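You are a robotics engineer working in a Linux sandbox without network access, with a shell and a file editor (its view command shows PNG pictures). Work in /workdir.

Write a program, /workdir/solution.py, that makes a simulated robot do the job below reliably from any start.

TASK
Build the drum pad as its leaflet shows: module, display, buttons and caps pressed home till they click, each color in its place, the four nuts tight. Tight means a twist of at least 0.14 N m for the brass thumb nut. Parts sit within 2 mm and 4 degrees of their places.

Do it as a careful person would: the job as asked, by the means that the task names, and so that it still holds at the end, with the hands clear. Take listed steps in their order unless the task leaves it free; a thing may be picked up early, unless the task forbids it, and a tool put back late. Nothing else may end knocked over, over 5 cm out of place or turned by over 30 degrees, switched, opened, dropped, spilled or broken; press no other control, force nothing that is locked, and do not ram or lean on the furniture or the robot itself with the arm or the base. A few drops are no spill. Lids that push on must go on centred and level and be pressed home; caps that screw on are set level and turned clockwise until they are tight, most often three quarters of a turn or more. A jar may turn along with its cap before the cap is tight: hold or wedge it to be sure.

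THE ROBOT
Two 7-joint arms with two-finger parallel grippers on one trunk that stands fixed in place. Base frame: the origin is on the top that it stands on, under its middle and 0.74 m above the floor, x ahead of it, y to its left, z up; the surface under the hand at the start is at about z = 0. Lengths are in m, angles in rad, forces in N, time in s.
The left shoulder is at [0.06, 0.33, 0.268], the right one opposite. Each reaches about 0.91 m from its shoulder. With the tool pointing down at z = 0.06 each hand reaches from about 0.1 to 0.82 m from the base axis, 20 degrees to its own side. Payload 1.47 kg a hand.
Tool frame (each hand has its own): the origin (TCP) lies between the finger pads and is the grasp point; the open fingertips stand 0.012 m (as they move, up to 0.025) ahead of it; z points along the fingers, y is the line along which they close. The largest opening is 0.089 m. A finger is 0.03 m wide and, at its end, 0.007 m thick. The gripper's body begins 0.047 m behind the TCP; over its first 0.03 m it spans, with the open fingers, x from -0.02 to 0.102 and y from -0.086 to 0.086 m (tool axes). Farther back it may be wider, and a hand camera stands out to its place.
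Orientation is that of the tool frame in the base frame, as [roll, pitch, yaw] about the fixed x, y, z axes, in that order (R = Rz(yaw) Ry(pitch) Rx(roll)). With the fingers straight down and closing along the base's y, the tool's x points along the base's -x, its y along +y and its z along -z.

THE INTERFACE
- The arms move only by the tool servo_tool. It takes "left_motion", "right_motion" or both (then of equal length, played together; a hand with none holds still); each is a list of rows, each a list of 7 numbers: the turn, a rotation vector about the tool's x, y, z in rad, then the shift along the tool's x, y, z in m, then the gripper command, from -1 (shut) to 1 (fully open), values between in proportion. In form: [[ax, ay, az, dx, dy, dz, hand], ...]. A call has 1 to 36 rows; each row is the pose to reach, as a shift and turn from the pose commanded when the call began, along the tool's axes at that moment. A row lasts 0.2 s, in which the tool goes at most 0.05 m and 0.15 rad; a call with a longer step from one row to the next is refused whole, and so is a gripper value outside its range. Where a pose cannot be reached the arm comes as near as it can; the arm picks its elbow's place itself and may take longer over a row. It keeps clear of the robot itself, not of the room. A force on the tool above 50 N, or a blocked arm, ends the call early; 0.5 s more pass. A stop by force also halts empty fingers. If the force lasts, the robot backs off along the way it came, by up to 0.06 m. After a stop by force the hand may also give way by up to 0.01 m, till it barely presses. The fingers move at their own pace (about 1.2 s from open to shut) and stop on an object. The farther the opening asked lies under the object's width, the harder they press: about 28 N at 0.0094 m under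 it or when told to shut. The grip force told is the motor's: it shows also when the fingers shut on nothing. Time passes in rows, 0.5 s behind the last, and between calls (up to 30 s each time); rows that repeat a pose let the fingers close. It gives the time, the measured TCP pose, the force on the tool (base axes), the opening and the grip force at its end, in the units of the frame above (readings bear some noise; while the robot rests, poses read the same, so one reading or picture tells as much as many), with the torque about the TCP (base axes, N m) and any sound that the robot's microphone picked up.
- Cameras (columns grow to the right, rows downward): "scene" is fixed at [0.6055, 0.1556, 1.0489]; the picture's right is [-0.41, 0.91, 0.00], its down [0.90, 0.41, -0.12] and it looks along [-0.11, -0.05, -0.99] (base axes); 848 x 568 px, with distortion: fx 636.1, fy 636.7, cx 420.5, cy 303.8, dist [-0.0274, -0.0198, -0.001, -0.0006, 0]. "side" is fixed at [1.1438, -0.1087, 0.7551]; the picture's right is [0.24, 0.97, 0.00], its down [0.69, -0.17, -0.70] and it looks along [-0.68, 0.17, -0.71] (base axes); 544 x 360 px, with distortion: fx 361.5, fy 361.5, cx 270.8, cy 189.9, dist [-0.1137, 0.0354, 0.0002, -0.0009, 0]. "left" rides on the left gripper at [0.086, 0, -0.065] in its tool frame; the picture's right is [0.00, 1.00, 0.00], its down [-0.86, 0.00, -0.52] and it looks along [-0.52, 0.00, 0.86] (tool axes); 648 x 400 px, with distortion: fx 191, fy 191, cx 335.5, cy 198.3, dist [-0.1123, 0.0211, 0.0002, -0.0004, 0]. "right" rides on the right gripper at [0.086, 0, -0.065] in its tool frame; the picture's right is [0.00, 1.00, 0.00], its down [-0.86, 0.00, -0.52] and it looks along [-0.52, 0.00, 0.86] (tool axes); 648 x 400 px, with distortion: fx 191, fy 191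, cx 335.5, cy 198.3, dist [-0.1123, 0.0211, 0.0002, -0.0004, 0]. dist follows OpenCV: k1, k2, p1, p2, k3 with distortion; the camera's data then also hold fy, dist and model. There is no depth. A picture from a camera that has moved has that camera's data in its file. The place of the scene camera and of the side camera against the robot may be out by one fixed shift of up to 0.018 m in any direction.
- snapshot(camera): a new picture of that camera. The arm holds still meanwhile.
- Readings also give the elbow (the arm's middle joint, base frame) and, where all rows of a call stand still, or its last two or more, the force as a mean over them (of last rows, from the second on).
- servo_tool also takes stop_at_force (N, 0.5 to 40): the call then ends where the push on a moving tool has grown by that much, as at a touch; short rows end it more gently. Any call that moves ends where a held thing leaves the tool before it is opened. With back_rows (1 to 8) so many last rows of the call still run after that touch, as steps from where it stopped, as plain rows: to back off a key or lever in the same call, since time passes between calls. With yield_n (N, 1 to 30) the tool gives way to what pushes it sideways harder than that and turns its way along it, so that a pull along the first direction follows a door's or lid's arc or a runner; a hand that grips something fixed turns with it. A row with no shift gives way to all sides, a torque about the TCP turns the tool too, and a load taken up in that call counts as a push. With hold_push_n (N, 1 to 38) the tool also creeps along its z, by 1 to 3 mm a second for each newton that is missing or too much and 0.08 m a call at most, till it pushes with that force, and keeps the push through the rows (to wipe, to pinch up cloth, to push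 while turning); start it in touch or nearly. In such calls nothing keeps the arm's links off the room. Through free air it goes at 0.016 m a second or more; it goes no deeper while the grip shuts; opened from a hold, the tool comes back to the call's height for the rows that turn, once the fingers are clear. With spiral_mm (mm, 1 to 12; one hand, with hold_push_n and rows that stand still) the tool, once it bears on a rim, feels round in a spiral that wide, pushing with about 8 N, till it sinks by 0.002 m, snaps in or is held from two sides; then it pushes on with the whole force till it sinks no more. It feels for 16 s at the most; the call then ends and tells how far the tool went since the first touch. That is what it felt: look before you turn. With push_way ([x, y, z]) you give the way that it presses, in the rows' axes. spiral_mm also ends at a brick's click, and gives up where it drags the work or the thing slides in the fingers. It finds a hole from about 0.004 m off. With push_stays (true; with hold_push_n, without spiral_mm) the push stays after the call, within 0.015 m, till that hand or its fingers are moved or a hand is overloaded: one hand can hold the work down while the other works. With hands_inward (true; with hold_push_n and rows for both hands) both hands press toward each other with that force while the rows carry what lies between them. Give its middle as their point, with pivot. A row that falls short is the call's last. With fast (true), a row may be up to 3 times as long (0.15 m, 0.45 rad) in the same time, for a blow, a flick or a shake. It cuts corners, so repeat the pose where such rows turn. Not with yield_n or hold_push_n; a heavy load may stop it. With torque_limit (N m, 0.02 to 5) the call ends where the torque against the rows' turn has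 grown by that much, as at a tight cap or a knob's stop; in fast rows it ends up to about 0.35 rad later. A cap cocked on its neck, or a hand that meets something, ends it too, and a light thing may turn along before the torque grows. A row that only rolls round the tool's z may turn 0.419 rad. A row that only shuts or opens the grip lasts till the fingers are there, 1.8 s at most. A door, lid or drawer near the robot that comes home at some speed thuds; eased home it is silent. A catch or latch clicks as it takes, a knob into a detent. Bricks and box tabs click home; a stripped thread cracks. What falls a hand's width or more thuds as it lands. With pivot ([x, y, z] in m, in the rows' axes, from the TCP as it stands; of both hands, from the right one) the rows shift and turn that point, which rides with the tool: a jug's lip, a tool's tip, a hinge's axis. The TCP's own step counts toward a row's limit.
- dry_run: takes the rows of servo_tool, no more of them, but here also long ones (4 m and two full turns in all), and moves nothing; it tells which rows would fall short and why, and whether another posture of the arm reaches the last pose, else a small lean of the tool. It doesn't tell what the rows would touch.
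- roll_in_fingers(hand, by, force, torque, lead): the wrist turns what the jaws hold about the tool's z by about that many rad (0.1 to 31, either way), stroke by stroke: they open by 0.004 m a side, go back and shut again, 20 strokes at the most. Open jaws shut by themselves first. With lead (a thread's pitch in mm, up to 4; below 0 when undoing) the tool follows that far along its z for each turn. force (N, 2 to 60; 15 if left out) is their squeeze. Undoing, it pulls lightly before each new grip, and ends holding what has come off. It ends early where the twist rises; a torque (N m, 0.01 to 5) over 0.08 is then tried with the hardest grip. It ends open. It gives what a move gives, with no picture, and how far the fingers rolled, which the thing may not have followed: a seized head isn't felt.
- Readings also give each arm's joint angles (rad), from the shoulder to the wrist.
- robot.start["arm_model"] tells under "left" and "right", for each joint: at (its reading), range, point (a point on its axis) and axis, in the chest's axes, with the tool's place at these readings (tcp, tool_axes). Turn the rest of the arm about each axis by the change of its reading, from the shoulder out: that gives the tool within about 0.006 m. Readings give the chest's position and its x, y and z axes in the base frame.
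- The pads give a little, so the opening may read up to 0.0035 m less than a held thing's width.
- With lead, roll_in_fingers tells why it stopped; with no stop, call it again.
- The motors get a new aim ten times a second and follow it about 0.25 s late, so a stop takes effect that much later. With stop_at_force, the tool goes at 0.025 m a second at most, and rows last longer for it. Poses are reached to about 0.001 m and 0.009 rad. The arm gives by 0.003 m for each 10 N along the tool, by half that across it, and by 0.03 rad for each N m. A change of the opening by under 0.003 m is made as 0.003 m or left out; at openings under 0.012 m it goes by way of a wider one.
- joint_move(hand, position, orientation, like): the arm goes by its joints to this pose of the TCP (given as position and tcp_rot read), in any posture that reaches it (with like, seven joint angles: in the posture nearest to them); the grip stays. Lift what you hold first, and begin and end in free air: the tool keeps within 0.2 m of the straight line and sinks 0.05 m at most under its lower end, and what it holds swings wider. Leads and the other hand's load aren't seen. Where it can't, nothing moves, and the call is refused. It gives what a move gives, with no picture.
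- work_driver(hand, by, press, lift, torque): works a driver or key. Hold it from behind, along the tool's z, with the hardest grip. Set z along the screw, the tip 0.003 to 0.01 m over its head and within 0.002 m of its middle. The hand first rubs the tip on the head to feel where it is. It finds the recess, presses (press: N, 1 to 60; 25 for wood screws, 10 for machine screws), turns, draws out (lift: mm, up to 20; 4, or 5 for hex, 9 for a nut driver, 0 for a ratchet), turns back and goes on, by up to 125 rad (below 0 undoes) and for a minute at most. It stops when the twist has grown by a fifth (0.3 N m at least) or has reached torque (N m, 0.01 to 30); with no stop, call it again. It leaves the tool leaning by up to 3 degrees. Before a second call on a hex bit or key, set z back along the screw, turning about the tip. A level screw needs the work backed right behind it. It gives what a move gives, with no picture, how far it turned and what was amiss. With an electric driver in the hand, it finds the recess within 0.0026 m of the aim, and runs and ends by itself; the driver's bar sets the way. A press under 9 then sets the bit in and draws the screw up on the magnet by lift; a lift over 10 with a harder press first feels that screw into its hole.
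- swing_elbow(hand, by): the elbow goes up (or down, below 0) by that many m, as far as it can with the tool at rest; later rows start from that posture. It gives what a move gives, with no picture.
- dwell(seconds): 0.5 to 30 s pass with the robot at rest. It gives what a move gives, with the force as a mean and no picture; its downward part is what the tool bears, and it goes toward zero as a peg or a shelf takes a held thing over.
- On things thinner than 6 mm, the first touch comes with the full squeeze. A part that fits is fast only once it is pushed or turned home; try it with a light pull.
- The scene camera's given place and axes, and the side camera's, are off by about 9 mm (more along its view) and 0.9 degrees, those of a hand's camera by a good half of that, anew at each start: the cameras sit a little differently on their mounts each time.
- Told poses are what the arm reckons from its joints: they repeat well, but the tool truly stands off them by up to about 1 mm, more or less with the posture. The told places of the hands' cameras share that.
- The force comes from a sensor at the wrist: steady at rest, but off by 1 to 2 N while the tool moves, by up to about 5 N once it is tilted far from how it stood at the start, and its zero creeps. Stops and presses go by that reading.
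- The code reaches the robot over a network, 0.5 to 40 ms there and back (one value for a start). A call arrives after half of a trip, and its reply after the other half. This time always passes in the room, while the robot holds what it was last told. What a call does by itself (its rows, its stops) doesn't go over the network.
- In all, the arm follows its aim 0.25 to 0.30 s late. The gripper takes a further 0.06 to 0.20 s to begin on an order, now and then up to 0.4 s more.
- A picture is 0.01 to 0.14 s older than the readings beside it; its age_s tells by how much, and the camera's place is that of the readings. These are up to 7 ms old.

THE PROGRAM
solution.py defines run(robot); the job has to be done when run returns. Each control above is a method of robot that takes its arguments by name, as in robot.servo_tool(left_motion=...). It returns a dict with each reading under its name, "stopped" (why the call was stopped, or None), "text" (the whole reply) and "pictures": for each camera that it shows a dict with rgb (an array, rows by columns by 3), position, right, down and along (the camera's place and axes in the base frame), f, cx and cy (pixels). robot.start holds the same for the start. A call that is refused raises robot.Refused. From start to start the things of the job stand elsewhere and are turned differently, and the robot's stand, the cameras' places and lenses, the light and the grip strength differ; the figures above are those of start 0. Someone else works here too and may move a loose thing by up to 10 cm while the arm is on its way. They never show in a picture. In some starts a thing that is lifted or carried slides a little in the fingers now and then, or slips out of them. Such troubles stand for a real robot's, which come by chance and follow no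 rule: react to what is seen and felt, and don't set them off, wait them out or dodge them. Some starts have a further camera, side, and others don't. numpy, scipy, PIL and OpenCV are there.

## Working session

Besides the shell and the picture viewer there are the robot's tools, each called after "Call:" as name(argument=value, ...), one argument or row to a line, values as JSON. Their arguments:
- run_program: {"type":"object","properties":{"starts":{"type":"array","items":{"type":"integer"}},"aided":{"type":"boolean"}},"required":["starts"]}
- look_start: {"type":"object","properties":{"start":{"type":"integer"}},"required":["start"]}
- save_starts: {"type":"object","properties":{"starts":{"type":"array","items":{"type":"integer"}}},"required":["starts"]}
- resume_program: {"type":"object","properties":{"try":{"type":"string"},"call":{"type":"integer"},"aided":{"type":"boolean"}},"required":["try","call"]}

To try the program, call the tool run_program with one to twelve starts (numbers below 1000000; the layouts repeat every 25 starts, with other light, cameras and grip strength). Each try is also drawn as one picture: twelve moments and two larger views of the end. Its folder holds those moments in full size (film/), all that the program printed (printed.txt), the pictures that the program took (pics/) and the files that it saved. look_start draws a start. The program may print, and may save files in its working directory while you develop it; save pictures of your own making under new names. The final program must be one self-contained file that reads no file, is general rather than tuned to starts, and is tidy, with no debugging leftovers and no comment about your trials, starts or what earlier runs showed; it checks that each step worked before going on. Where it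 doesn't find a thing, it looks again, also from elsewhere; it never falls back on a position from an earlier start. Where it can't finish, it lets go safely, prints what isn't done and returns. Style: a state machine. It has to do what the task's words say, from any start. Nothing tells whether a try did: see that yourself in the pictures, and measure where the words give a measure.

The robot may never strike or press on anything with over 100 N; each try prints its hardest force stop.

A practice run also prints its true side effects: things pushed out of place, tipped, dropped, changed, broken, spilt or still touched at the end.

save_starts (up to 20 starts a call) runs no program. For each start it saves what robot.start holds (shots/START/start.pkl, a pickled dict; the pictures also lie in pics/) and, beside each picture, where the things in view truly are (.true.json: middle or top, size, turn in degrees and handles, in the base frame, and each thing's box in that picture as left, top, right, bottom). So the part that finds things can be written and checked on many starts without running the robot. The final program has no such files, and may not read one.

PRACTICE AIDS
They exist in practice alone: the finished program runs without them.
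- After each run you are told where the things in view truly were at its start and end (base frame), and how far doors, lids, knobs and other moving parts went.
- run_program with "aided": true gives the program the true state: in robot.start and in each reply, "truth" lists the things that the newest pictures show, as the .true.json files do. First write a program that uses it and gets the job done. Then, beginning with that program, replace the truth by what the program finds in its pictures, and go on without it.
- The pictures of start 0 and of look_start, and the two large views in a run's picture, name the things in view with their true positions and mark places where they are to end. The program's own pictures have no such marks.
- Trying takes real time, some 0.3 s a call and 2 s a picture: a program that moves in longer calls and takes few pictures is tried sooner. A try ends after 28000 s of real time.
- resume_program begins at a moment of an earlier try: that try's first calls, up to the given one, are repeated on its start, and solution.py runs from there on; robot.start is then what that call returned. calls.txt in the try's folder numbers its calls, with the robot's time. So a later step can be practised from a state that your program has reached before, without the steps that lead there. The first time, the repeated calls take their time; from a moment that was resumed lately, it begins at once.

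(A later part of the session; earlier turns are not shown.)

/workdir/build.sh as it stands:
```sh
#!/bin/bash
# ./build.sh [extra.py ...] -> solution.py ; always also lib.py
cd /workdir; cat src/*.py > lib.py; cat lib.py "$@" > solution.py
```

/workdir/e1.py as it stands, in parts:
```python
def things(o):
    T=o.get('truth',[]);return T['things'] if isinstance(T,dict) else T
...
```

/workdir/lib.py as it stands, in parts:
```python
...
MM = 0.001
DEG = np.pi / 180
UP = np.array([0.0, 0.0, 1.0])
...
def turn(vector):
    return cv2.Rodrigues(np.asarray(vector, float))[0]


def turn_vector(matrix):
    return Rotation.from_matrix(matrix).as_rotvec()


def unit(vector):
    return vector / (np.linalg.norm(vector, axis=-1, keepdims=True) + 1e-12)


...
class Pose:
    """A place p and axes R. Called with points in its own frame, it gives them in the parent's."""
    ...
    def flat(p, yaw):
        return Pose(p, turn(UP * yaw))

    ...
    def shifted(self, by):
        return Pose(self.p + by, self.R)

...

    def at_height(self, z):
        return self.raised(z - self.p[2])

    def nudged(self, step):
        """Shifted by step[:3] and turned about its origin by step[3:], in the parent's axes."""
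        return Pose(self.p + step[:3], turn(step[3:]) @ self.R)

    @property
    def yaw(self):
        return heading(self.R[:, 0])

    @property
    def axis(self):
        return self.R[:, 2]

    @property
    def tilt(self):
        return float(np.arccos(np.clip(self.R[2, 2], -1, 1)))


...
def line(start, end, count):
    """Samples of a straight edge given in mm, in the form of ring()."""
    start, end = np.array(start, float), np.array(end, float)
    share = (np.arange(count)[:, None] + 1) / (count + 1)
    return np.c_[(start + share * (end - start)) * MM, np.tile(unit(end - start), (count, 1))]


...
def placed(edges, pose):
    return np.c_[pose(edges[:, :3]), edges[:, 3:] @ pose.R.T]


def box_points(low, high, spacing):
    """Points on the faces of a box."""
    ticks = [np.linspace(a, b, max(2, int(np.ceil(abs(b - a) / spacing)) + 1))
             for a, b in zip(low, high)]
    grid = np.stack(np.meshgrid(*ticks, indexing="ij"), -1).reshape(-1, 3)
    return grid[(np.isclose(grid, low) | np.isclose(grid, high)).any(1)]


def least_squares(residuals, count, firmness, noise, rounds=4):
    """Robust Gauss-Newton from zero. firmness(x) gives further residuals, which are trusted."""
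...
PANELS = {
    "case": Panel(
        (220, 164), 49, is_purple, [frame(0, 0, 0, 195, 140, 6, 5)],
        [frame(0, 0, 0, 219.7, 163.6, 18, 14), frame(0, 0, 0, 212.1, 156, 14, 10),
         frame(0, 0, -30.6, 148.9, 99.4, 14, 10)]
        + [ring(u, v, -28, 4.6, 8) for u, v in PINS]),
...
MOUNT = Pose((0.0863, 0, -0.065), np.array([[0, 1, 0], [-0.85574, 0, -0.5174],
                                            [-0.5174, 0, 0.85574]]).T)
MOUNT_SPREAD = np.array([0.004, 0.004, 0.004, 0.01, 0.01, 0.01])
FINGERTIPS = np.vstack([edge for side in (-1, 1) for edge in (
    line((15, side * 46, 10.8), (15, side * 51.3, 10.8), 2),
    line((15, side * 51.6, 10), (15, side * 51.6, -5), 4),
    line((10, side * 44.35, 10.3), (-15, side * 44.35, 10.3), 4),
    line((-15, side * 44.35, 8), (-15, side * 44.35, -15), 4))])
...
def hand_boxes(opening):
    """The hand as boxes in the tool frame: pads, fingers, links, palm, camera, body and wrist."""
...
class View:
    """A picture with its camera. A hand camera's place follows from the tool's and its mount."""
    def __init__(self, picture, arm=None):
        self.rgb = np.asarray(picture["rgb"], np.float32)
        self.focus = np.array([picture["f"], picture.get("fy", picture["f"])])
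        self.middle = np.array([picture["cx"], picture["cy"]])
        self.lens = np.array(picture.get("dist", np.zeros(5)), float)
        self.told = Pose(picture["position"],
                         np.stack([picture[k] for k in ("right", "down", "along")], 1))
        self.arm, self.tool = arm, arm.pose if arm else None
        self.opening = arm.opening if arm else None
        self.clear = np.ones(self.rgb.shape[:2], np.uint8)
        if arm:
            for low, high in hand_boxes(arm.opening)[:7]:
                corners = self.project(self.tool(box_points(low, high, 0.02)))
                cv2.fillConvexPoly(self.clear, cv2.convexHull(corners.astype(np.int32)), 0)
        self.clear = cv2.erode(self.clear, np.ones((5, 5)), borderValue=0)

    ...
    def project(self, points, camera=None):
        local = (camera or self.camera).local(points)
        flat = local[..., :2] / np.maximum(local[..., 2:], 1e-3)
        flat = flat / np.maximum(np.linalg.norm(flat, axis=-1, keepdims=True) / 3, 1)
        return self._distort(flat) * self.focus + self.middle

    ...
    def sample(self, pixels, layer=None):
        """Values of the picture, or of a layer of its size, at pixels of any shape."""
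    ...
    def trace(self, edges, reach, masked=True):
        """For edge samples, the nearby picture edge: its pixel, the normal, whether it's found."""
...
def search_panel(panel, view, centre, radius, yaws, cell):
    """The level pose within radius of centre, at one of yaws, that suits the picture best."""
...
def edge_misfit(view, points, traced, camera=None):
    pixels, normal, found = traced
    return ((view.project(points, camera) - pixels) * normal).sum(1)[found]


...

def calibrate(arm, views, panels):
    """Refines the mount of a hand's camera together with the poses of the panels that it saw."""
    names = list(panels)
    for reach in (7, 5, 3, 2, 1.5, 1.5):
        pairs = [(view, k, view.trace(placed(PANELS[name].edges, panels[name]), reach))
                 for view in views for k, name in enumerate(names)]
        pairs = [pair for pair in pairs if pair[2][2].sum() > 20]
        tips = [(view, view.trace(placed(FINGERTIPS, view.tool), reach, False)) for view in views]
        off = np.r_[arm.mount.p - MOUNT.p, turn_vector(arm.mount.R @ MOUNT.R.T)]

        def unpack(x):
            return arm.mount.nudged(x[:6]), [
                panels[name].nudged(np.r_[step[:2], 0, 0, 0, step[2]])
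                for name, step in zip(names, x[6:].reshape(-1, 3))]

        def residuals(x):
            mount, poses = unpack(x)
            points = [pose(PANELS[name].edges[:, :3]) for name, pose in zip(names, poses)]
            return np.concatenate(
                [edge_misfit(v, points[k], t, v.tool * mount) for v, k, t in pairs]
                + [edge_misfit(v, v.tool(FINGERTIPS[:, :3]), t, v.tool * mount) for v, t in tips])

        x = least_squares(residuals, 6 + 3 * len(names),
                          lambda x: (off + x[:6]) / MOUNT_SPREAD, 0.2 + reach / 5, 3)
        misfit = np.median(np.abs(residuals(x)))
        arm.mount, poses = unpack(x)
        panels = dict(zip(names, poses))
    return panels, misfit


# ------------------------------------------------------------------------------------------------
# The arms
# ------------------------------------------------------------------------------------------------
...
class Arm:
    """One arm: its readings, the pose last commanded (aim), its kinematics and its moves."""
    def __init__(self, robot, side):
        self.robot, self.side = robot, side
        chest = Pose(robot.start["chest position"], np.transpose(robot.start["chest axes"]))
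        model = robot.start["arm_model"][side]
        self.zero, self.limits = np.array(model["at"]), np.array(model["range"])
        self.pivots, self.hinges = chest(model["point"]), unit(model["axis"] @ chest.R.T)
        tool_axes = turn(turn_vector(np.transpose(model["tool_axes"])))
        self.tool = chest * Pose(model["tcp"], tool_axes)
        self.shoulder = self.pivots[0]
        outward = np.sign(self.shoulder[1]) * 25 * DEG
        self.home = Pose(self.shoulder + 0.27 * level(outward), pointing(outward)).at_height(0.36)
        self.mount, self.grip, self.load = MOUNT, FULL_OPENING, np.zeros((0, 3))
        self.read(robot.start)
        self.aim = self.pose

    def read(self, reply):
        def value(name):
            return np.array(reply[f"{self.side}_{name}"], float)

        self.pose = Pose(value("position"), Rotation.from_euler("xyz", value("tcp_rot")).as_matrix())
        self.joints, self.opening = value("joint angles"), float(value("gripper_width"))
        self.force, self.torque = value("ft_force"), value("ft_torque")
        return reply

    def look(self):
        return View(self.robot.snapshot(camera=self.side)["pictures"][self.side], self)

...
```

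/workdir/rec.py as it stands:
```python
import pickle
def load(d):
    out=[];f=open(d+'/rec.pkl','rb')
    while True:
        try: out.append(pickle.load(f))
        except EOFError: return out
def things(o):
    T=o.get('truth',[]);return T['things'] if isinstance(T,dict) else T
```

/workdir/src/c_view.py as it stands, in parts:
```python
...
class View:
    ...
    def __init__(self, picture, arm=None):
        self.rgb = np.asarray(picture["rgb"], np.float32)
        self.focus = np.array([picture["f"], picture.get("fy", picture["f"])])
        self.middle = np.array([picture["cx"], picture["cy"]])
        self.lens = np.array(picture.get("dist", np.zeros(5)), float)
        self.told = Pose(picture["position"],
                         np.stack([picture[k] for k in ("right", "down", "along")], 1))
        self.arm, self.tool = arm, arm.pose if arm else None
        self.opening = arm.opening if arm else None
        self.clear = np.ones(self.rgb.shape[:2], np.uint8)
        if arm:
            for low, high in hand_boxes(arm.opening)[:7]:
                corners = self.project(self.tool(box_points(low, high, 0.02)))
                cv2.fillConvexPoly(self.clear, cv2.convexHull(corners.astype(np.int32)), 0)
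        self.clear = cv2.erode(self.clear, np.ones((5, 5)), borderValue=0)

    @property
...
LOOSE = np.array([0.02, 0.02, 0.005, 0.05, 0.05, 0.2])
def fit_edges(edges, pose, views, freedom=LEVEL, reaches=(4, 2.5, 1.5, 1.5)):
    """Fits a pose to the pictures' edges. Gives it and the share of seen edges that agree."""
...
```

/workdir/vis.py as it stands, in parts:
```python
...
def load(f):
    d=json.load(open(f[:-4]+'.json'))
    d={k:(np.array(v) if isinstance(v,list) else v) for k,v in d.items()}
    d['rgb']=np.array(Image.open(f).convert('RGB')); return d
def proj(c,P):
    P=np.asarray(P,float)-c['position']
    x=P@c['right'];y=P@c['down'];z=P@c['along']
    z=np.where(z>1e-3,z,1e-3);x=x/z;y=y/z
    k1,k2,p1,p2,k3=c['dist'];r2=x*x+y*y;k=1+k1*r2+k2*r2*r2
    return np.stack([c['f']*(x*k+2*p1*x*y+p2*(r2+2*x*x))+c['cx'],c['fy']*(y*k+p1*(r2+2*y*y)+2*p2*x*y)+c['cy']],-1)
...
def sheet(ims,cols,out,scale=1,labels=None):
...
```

View /workdir/v/a.png

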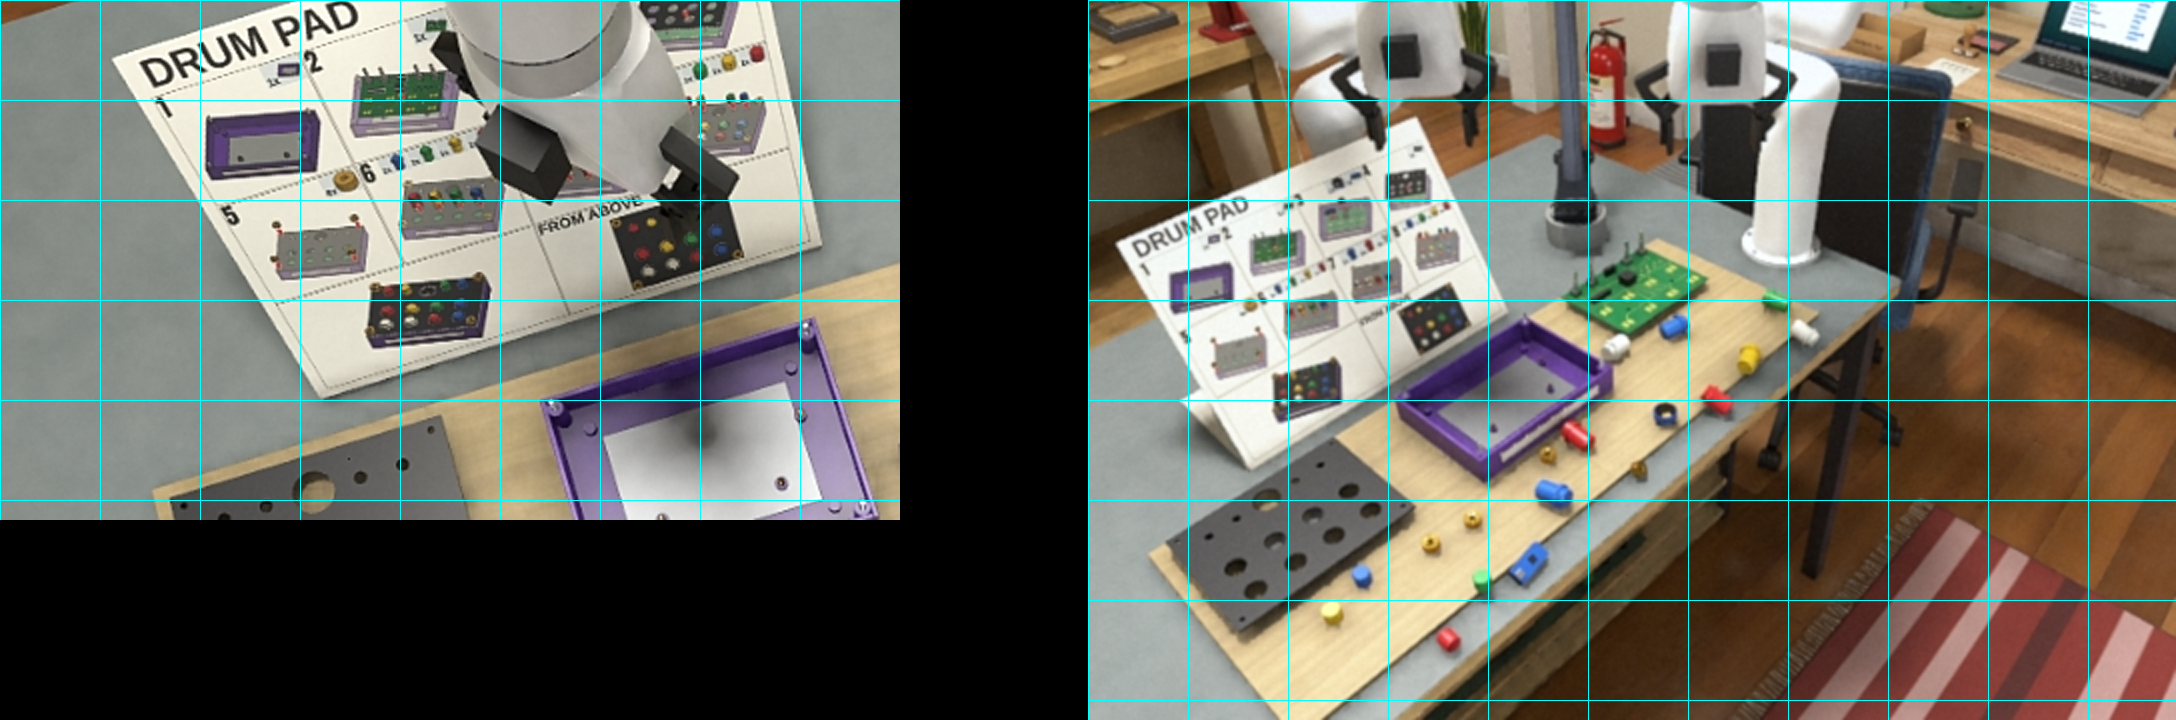

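```bash
cd /workdir; cat > t.py <<'EOF'
import vis,numpy as np,cv2,pickle,truth
from scipy.optimize import least_squares as lsq
from lib import *
S=vis.load('shots/12/pics/000_scene.png');D=vis.load('shots/12/pics/000_side.png')
def corners(x):
    P=Pose.flat((x[0],x[1],0),x[2]);W,d,h=x[3:6]
    return P([(-W/2,d,h),(W/2,d,h),(-W/2,0,0),(W/2,0,0)])
def res(x):
    c=corners(x)
    return np.r_[(vis.proj(S,c[[0,2,3]]+x[6:9])-[(56,29),(161,199),(410.5,122.5)]).ravel(),(vis.proj(D,c)-[(14,121),(165.5,58),(81.5,235),(209.5,157.5)]).ravel(),x[6:9]*50]
r=lsq(res,[.35,-.2,2.3,.4,.15,.25,0,0,0]);print(r.x.round(3),r.fun.round(1));print(corners(r.x).round(3))
W,d,h=r.x[3:6]
# locate in all layouts: bottom edge through whiteness on a z=0 grid / slope plane
ims=[]
for s in range(25):
    st=pickle.load(open(f'shots/{s}/start.pkl','rb'));T=truth.things(s)
    b=[t for t in T if 'board' in t['name']][0];p=[t for t in T if 'plate' in t['name']][0]
    vs=[View(st['pictures'][c]) for c in('scene','side')]
    yaw=b['yaw']*DEG
    case=search_panel(PANELS['case'],vs[0],(np.array(b['centre'])+p['centre'])/2,0.1,[yaw],4*MM)
    E=np.vstack([line((-W*500,0,0),(W*500,0,0),20),line((-W*500,d*1000,h*1000),(W*500,d*1000,h*1000),20),line((-W*500,0,0),(-W*500,d*1000,h*1000),14),line((W*500,0,0),(W*500,d*1000,h*1000),14)])
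    pts=E[:,:3];c=np.array([0,d/2,h/2]);inn=pts+unit(c-pts)*0.008;out=pts-unit(c-pts)*0.012
    v=vs[0];white=v.rgb.min(2)
    best=(-1e9,)
    U,V=np.meshgrid(np.arange(-.25,.2,.006),np.arange(.09,.3,.006));O=case(np.c_[U.ravel(),V.ravel(),0*U.ravel()]);O[:,2]=0
    for a in np.arange(-30,31,2):
        R=turn(UP*(yaw+a*DEG));pi=v.project(O[:,None]+inn@R.T);po=v.project(O[:,None]+out@R.T)
        ok=(pi.min(-1)>2)&(po.min(-1)>2)&(pi[...,1]<565)&(po[...,1]<565)
        sc=(np.clip(v.sample(pi,white)-v.sample(po,white),-40,50)*ok).sum(1);k=sc.argmax()
        if sc[k]>best[0]:best=(sc[k],a,U.ravel()[k],V.ravel()[k],Pose(O[k],R))
    C=best[4](corners([0,0,0,W,d,h]))
    print(s,int(b['yaw']),int(best[0]),'turn',best[1],'u,v',round(best[2],3),round(best[3],3),'TL',C[0].round(2),'TR',C[1].round(2),'case',case.p[:2].round(2))
    im=v.rgb.astype(np.uint8).copy();cv2.polylines(im,[v.project(C[[0,1,3,2]]).astype(np.int32)],True,(255,0,255),3);ims.append(im)
vis.sheet(ims,5,'v/a.png',0.35,list(range(25)))
EOF
python t.py
```

```text
[ 0.356 -0.254  2.356  0.423  0.15   0.267 -0.014  0.003 -0.008] [ 0.2 -0.1 -0.2  0.8 -0.1 -0.7  0.7 -1.1 -0.1  0.7 -1.   0.1  0.4  0.5
 -0.7  0.2 -0.4]
[[ 0.399 -0.51   0.267]
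 [ 0.1   -0.21   0.267]
 [ 0.506 -0.403  0.   ]
 [ 0.207 -0.104  0.   ]]
0 135 1393 turn -14 u,v -0.082 0.222 TL [ 0.29 -0.5   0.27] TR [ 0.07 -0.14  0.27] case [ 0.41 -0.03]
1 90 1891 turn 2 u,v -0.07 0.15 TL [ 0.18 -0.28  0.27] TR [0.17 0.14 0.27] case [0.48 0.01]
2 135 1302 turn 0 u,v -0.01 0.162 TL [ 0.36 -0.45  0.27] TR [ 0.06 -0.15  0.27] case [ 0.43 -0.07]
3 90 2680 turn 6 u,v -0.016 0.168 TL [ 0.19 -0.27  0.27] TR [0.14 0.15 0.27] case [ 0.48 -0.03]
4 90 1831 turn 0 u,v -0.052 0.114 TL [ 0.2  -0.38  0.27] TR [0.2  0.04 0.27] case [ 0.46 -0.12]
5 90 1502 turn -4 u,v 0.05 0.096 TL [ 0.23 -0.26  0.27] TR [0.26 0.17 0.27] case [ 0.49 -0.11]
6 90 1729 turn -4 u,v 0.068 0.174 TL [ 0.15 -0.23  0.27] TR [0.18 0.19 0.27] case [ 0.49 -0.1 ]
7 90 2686 turn -4 u,v 0.062 0.156 TL [ 0.17 -0.24  0.27] TR [0.2  0.18 0.27] case [ 0.49 -0.11]
8 90 1834 turn -2 u,v -0.058 0.186 TL [ 0.14 -0.25  0.27] TR [0.16 0.17 0.27] case [0.48 0.01]
9 135 2300 turn -6 u,v 0.014 0.192 TL [ 0.3  -0.4   0.27] TR [ 0.03 -0.07  0.27] case [ 0.43 -0.01]
10 90 2324 turn -4 u,v -0.04 0.18 TL [ 0.14 -0.24  0.27] TR [0.17 0.18 0.27] case [ 0.49 -0.  ]
11 90 2019 turn 2 u,v -0.112 0.168 TL [ 0.16 -0.45  0.27] TR [ 0.15 -0.03  0.27] case [ 0.47 -0.12]
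12 135 2045 turn 0 u,v -0.082 0.156 TL [ 0.39 -0.51  0.27] TR [ 0.09 -0.21  0.27] case [ 0.4  -0.08]
13 90 1705 turn 0 u,v 0.08 0.102 TL [ 0.21 -0.35  0.27] TR [0.21 0.07 0.27] case [ 0.46 -0.22]
14 90 2117 turn 2 u,v 0.152 0.174 TL [ 0.14 -0.27  0.27] TR [0.13 0.15 0.27] case [ 0.46 -0.21]
15 90 1291 turn 0 u,v -0.07 0.186 TL [ 0.14 -0.31  0.27] TR [0.14 0.12 0.27] case [ 0.48 -0.03]
16 90 1816 turn -12 u,v -0.016 0.21 TL [ 0.09 -0.23  0.27] TR [0.18 0.19 0.27] case [ 0.49 -0.03]
17 90 1743 turn 2 u,v 0.032 0.21 TL [ 0.14 -0.3   0.27] TR [0.12 0.12 0.27] case [ 0.49 -0.11]
18 90 1798 turn 6 u,v 0.056 0.186 TL [ 0.19 -0.27  0.27] TR [0.14 0.15 0.27] case [ 0.5 -0.1]
19 90 1938 turn 2 u,v -0.064 0.15 TL [ 0.22 -0.27  0.27] TR [0.2  0.15 0.27] case [0.51 0.01]
20 90 2275 turn -2 u,v -0.082 0.174 TL [ 0.17 -0.22  0.27] TR [0.18 0.2  0.27] case [0.5  0.06]
21 90 2374 turn -8 u,v 0.008 0.174 TL [ 0.08 -0.25  0.27] TR [0.14 0.17 0.27] case [ 0.43 -0.07]
22 90 2494 turn 0 u,v 0.05 0.186 TL [ 0.16 -0.25  0.27] TR [0.16 0.18 0.27] case [ 0.49 -0.09]
23 90 2301 turn -2 u,v -0.088 0.156 TL [ 0.15 -0.4   0.27] TR [0.17 0.02 0.27] case [ 0.46 -0.11]
24 90 1729 turn -8 u,v 0.032 0.186 TL [ 0.12 -0.16  0.27] TR [0.18 0.26 0.27] case [ 0.49 -0.01]
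```

View /workdir/v/a.png

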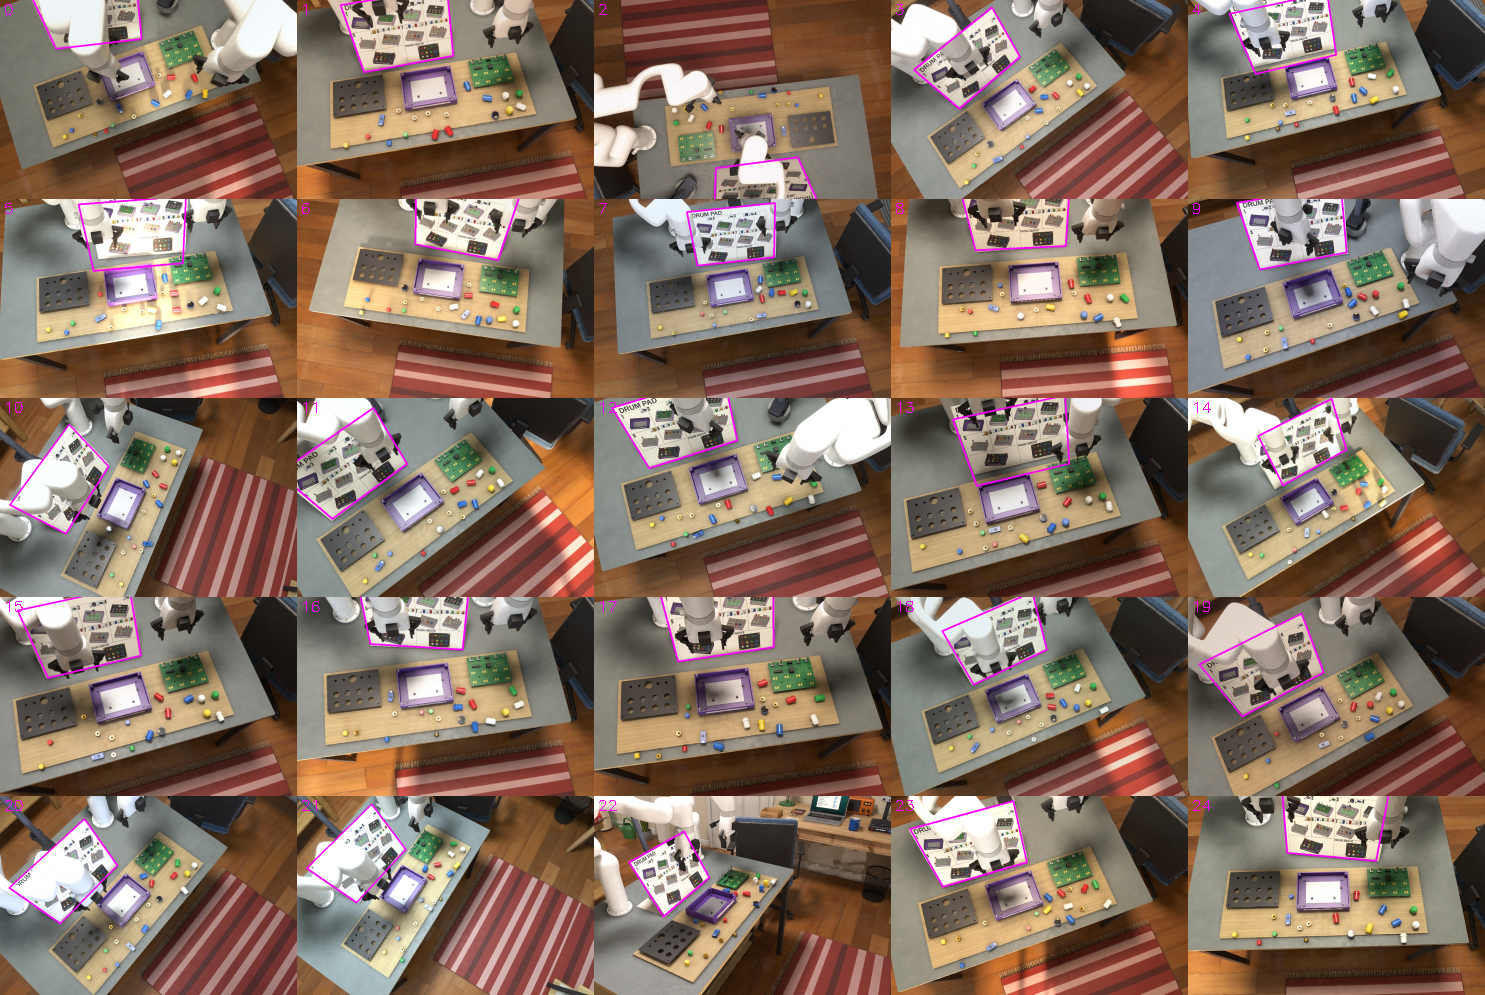

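```bash
cd /workdir
python - <<'EOF'
s=open('src/c_view.py').read()
s=s.replace('''        self.arm, self.tool = arm, arm.pose if arm else None
        self.opening = arm.opening if arm else None
''','''        self.arm, self.reading = arm, arm.reading if arm else None
''')
s=s.replace('''    @property
    def camera(self):''','''    @property
    def tool(self):
        return self.reading.shifted(self.arm.bias)

    @property
    def camera(self):''')
i=s.index('def calibrate')
s=s[:i]+'''def calibrate(arm, views, panels):
    """Refines a hand camera's mount and the arm's height together with the panels' poses."""
    names = list(panels)
    for reach in (7, 5, 3, 2, 1.5, 1.5):
        pairs = [(view, k, view.trace(placed(PANELS[name].edges, panels[name]), reach))
                 for view in views for k, name in enumerate(names)]
        pairs = [pair for pair in pairs if pair[2][2].sum() > 20]
        tips = [(view, view.trace(placed(FINGERTIPS, view.tool), reach, False)) for view in views]
        off = np.r_[arm.mount.p - MOUNT.p, turn_vector(arm.mount.R @ MOUNT.R.T), arm.bias[2]]

        def unpack(x):
            return arm.mount.nudged(x[:6]), UP * x[6], [
                panels[name].nudged(np.r_[step[:2], 0, 0, 0, step[2]])
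                for name, step in zip(names, x[7:].reshape(-1, 3))]

        def residuals(x):
            mount, rise, poses = unpack(x)
            points = [pose(PANELS[name].edges[:, :3]) - rise for name, pose in zip(names, poses)]
            return np.concatenate(
                [edge_misfit(v, points[k], t, v.tool * mount) for v, k, t in pairs]
                + [edge_misfit(v, v.tool(FINGERTIPS[:, :3]), t, v.tool * mount) for v, t in tips])

        x = least_squares(residuals, 7 + 3 * len(names),
                          lambda x: (off + x[:7]) / MOUNT_SPREAD, 0.2 + reach / 5, 3)
        misfit = np.median(np.abs(residuals(x)))
        arm.mount, rise, poses = unpack(x)
        arm.bias = arm.bias + rise
        panels = dict(zip(names, poses))
    return panels, misfit


'''
open('src/c_view.py','w').write(s)
s=open('src/b_kit.py').read()
s=s.replace("0.01, 0.01, 0.01])\nFINGER","0.01, 0.01, 0.01, 0.001])\nFINGER")
open('src/b_kit.py','w').write(s)
s=open('src/d_arm.py').read()
s=s.replace('''        self.pose = Pose(value("position"), Rotation.from_euler("xyz", value("tcp_rot")).as_matrix())
''','''        axes = Rotation.from_euler("xyz", value("tcp_rot")).as_matrix()
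        self.reading = Pose(value("position"), axes)
''').replace('''    def look(self):''','''    @property
    def pose(self):
        return self.reading.shifted(self.bias)

    def look(self):''').replace("        self.read(robot.start)\n","        self.bias = np.zeros(3)\n        self.read(robot.start)\n")
open('src/d_arm.py','w').write(s)
EOF
cat >> rec.py <<'EOF'
def views(d):
    import lib
    r=load(d)
    class Rb: start=r[0][2]
    arms={s:lib.Arm(Rb,s) for s in('left','right')};V=[]
    for k,(name,kw,o) in enumerate(r):
        if isinstance(o,tuple):continue
        if 'left_position' in o:
            for a in arms.values():a.read(o)
        if name=='snapshot':
            c=kw['camera'];v=lib.View(o['pictures'][c],arms.get(c));v.name=c;v.call=k;v.truth=things(o);v.w=arms[c].opening if c in arms else None;V.append(v)
    return arms,V,r
def draw(v,edges,scale=2,im=None,col=(255,0,255)):
    import cv2,numpy as np
    if im is None: im=cv2.resize(v.rgb.astype(np.uint8),None,fx=scale,fy=scale,interpolation=cv2.INTER_CUBIC)
    for p in v.project(edges[:,:3]):
        if np.abs(p).max()<3000: cv2.circle(im,tuple(np.round(((p+.5)*scale-.5)*16).astype(int)),16,col,-1,cv2.LINE_AA,4)
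    return im
EOF
cat > t.py <<'EOF'
import rec,vis,time,sys
from lib import *
for d in sys.argv[1:]:
    arms,V,r=rec.views(d);scene=V[0]
    case=search_panel(PANELS['case'],scene,(0.45,0),0.35,np.arange(0,180,4)*DEG,4*MM)
    if case.R[:2,1]@case.p[:2]>0: case=Pose.flat(case.p,case.yaw+np.pi)
    P={'case':case}
    for n in('board','plate'):P[n]=search_panel(PANELS[n],scene,case.p,0.42,case.yaw+np.array([-4,0,4,176,180,184])*DEG,3*MM)
    ims=[]
    for side,own in(('right','plate'),('left','board')):
        a=arms[side];vs=[v for v in V if v.name==side and v.w>0.085];t0=time.time()
        Q={}
        for n,v in((own,vs[1]),('case',vs[-1])):
            Q[n]=search_panel(PANELS[n],v,P[n].p,0.06,P[n].yaw+np.arange(-6,7,1.5)*DEG,2*MM)
        t1=time.time();Q,m=calibrate(a,vs,Q)
        print(side,len(vs),'t',round(t1-t0,1),round(time.time()-t1,1),'misfit',m.round(2),'mount',((a.mount.p-MOUNT.p)/MM).round(2),turn_vector(a.mount.R@MOUNT.R.T).round(4),'bias',(a.bias/MM).round(2),{n:((q.p[:2]/MM).round(1).tolist(),round(q.yaw/DEG,2)) for n,q in Q.items()})
        for v in (vs[1],vs[-1]):
            im=rec.draw(v,np.vstack([placed(PANELS[n].edges,Q[n]) for n in Q]),1.5);rec.draw(v,placed(FINGERTIPS,v.tool),1.5,im,(0,255,0))
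            cs,_=cv2.findContours(cv2.resize(v.clear,None,fx=1.5,fy=1.5,interpolation=0),cv2.RETR_LIST,cv2.CHAIN_APPROX_SIMPLE);cv2.drawContours(im,cs,-1,(0,255,255),1);ims.append(im)
    print([(t['name'],t['centre'],t['yaw']) for t in rec.things(r[0][2]) if t['size'][0]>0.1])
vis.sheet(ims,2,'v/a.png')
EOF
./build.sh; python t.py runs/013_start0 runs/013_start1
```

```text
right 7 t 0.1 0.4 misfit 0.28 mount [-1.73 -0.3  -1.94] [-0.0009 -0.0074 -0.0041] bias [0.   0.   0.29] {'plate': ([619.0, -243.8], 135.0), 'case': ([421.0, -17.5], 135.0)}
left 6 t 0.1 0.4 misfit 0.58 mount [-0.96  2.53 -4.46] [ 0.0105  0.0027 -0.0063] bias [0.   0.   0.04] {'board': ([194.2, 157.3], 134.9), 'case': ([423.2, -19.3], 134.96)}
[('encoder board', [0.193, 0.158, 0.045], 135.0), ('face plate', [0.619, -0.244, 0.025], 135.0)]
right 7 t 0.1 0.4 misfit 0.31 mount [-2.51 -1.5  -1.02] [-0.0052 -0.0053  0.0012] bias [ 0.    0.   -0.12] {'plate': ([465.3, -309.8], 90.04), 'case': ([485.0, -9.4], 90.12)}
left 7 t 0.1 0.4 misfit 0.55 mount [-2.34 -0.58  1.21] [-0.0141  0.006  -0.0118] bias [0.   0.   0.31] {'board': ([452.3, 276.5], 90.0), 'case': ([487.7, -9.0], 88.71)}
[('encoder board', [0.448, 0.275, 0.045], 90.0), ('face plate', [0.465, -0.31, 0.025], 90.0)]
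```

View /workdir/v/a.png

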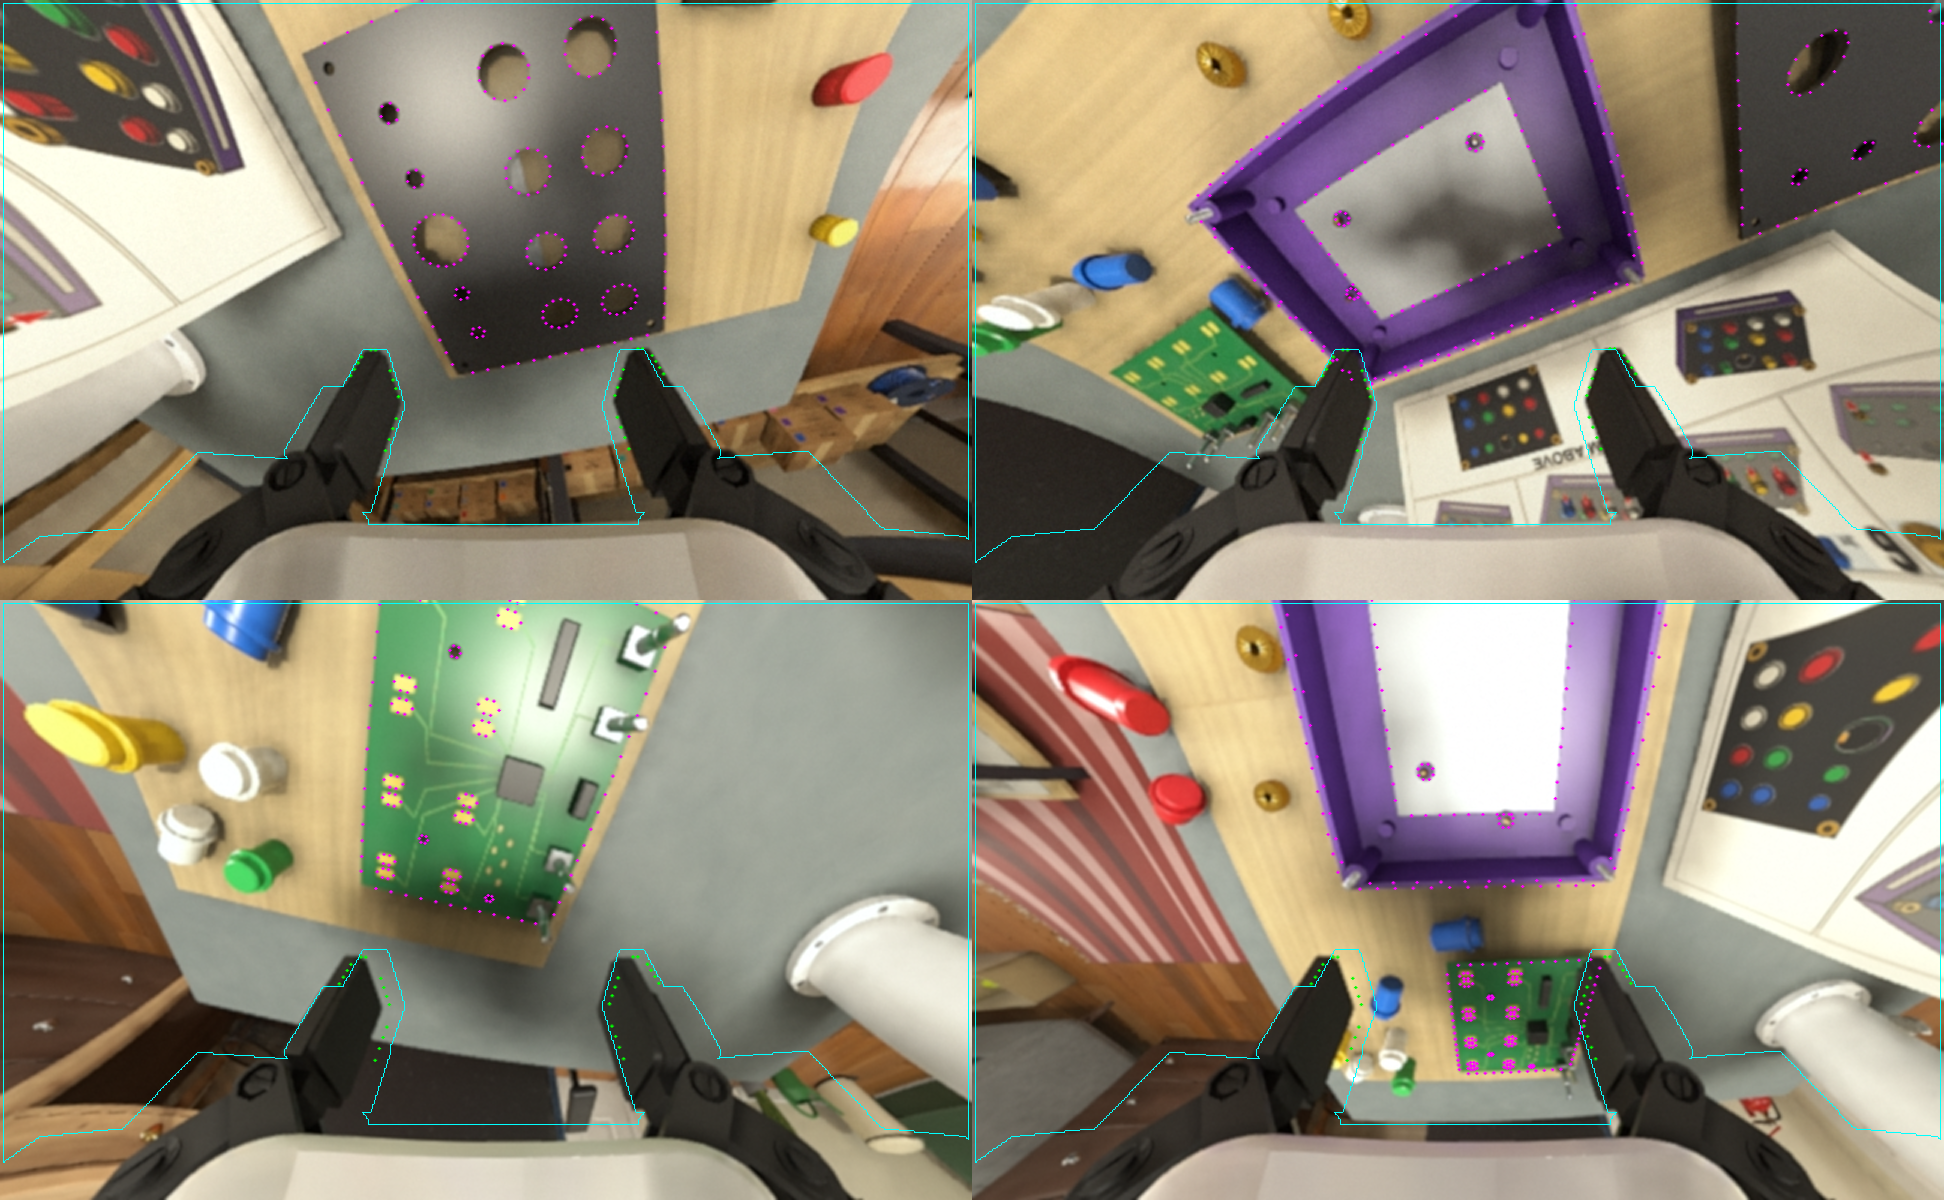

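```bash
cd /workdir; python - <<'EOF'
s=open('src/c_view.py').read()
s=s.replace('''        self.clear = np.ones(self.rgb.shape[:2], np.uint8)
        if arm:
            for low, high in hand_boxes(arm.opening)[:7]:
                corners = self.project(self.tool(box_points(low, high, 0.02)))
                cv2.fillConvexPoly(self.clear, cv2.convexHull(corners.astype(np.int32)), 0)
        self.clear = cv2.erode(self.clear, np.ones((5, 5)), borderValue=0)
''','''        self.boxes = hand_boxes(arm.opening)[:7] if arm else []
        self.mask_hand()

    def mask_hand(self):
        clear = np.ones(self.rgb.shape[:2], np.uint8)
        for low, high in self.boxes:
            corners = self.project(self.tool(box_points(low, high, 0.02)))
            cv2.fillConvexPoly(clear, cv2.convexHull(corners.astype(np.int32)), 0)
        self.clear = cv2.erode(clear, np.ones((5, 5)), borderValue=0)
''')
i=s.index('def calibrate')
s=s[:i]+'''def find_panel(name, view, near, radius=0.05):
    """A panel's pose in one close picture and the share of its edges that agree."""
    panel = PANELS[name]
    yaws = near.yaw + np.arange(-6, 7, 1.5) * DEG
    return fit_edges(panel.edges, search_panel(panel, view, near.p, radius, yaws, 2 * MM), [view],
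                     LOOSE, (5, 3, 2, 1.5))


def adjust(arm, panels, traces, tips, noise):
    """One fit of mount, arm height and panels to traced edges. Gives the panels and the misfit."""
    off = np.r_[arm.mount.p - MOUNT.p, turn_vector(arm.mount.R @ MOUNT.R.T), arm.bias[2]]

    def unpack(x):
        return arm.mount.nudged(x[:6]), UP * x[6], {
            name: panels[name].nudged(np.r_[step[:2], 0, 0, 0, step[2]])
            for name, step in zip(panels, x[7:].reshape(-1, 3))}

    def residuals(x):
        mount, rise, poses = unpack(x)
        points = {name: pose(PANELS[name].edges[:, :3]) - rise for name, pose in poses.items()}
        return np.concatenate(
            [edge_misfit(v, points[name], t, v.tool * mount) for v, name, t in traces]
            + [edge_misfit(v, v.tool(FINGERTIPS[:, :3]), t, v.tool * mount) for v, t in tips])

    x = least_squares(residuals, 7 + 3 * len(panels), lambda x: (off + x[:7]) / MOUNT_SPREAD, noise)
    misfit = np.median(np.abs(residuals(x)))
    arm.mount, rise, panels = unpack(x)
    arm.bias = arm.bias + rise
    return panels, misfit


def calibrate(arm, views, shown, panels):
    """Calibrates a hand's camera on its views, of which each shows the named panel well or None."""
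    traces = []
    for view, name in zip(views, shown):
        pose, share = find_panel(name, view, panels[name]) if name else (None, 0)
        if share > 0.45:
            traces.append((view, name, view.trace(placed(PANELS[name].edges, pose), 1.5)))
    if len(traces) < 2:
        return panels, np.inf
    panels, misfit = adjust(arm, {name: panels[name] for _, name, _ in traces}, traces, [], 5)
    for reach in (3, 2, 1.5):
        for view in views:
            view.mask_hand()
        traces = [(view, name, view.trace(placed(PANELS[name].edges, pose), reach))
                  for view in views for name, pose in panels.items()]
        tips = [(view, view.trace(placed(FINGERTIPS, view.tool), reach, False)) for view in views]
        panels, misfit = adjust(arm, panels, [t for t in traces if t[2][2].sum() > 20], tips,
                                0.2 + reach / 5)
    return panels, misfit


'''
open('src/c_view.py','w').write(s)
s=open('t.py').read()
i=s.index("        Q={}");j=s.index("        print(side")
s=s[:i]+"        t1=time.time();Q,m=calibrate(a,vs,[own]*2+[None]*(len(vs)-4)+['case']*2,P)\n"+s[j:]
open('t.py','w').write(s)
EOF
./build.sh; python t.py runs/013_start0 runs/013_start1; python -c "
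import pickle,numpy as np;np.set_printoptions(precision=4,suppress=True);print(pickle.load(open('par1.pkl','rb')))" | cut -c1-900
```

```text
right 7 t 0.0 0.5 misfit 0.28 mount [-1.76 -0.31 -1.93] [-0.0009 -0.0072 -0.0041] bias [0.  0.  0.3] {'plate': ([619.0, -243.8], 135.01), 'case': ([421.0, -17.5], 135.01)}
left 6 t 0.0 0.4 misfit 0.25 mount [ 2.19  3.36 -7.84] [ 0.0003 -0.0027 -0.0093] bias [0.   0.   0.77] {'board': ([192.8, 158.2], 135.03), 'case': ([420.4, -17.3], 135.05)}
[('encoder board', [0.193, 0.158, 0.045], 135.0), ('face plate', [0.619, -0.244, 0.025], 135.0)]
right 7 t 0.0 0.5 misfit 0.31 mount [-2.51 -1.49 -1.02] [-0.0052 -0.0053  0.0012] bias [ 0.    0.   -0.11] {'plate': ([465.3, -309.8], 90.03), 'case': ([485.0, -9.4], 90.12)}
left 7 t 0.0 0.5 misfit 0.32 mount [-1.73  4.17  0.78] [-0.007   0.0032 -0.0108] bias [0.   0.   0.36] {'board': ([448.9, 275.3], 89.99), 'case': ([485.8, -9.9], 90.04)}
[('encoder board', [0.448, 0.275, 0.045], 90.0), ('face plate', [0.465, -0.31, 0.025], 90.0)]
{'bu1': 0.024, 'bu2': 0.072, 'bv1': -0.008, 'bv2': -0.05, 'br': 0.0121, 'ev': 0.052, 'dr': 0.0165, 'eu1': 0.038, 'eu2': 0.072, 'er': 0.0047, 'su': 0.1, 'sv': 0.072, 'sr': 0.0028, 'pw': 0.22, 'ph': 0.164, 'px': np.float64(0.465408867027241), 'py': np.float64(-0.30963084104635064), 'pz': 0.027, 'pyaw': 1.5707963267948966, 'Bu1': 0.024, 'Bu2': 0.072, 'Bv1': -0.008, 'Bv2': -0.05, 'padd': 0.005, 'padw': 0.0066, 'padh': 0.0106, 'hu': 0.048, 'hv': -0.029, 'hr': 0.0025, 'hu3': 0.078, 'hv3': 0.019, 'Bw': 0.1794, 'Bh': 0.1314, 'Bx': np.float64(0.44837735551033925), 'By': np.float64(0.27510388072948594), 'Bz': 0.025, 'Byaw': 1.5707963267948966, 'gu': np.float64(-0.0001386142617747696), 'gv': np.float64(-0.00018153524367401998), 'gz': np.float64(0.018450179806088717), 'gw': np.float64(0.14883316609498026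), 'gh': np.float64(0.09933733419334831), 'wz': np.float64(0.04892400868701305), 'rw': np.float64
```

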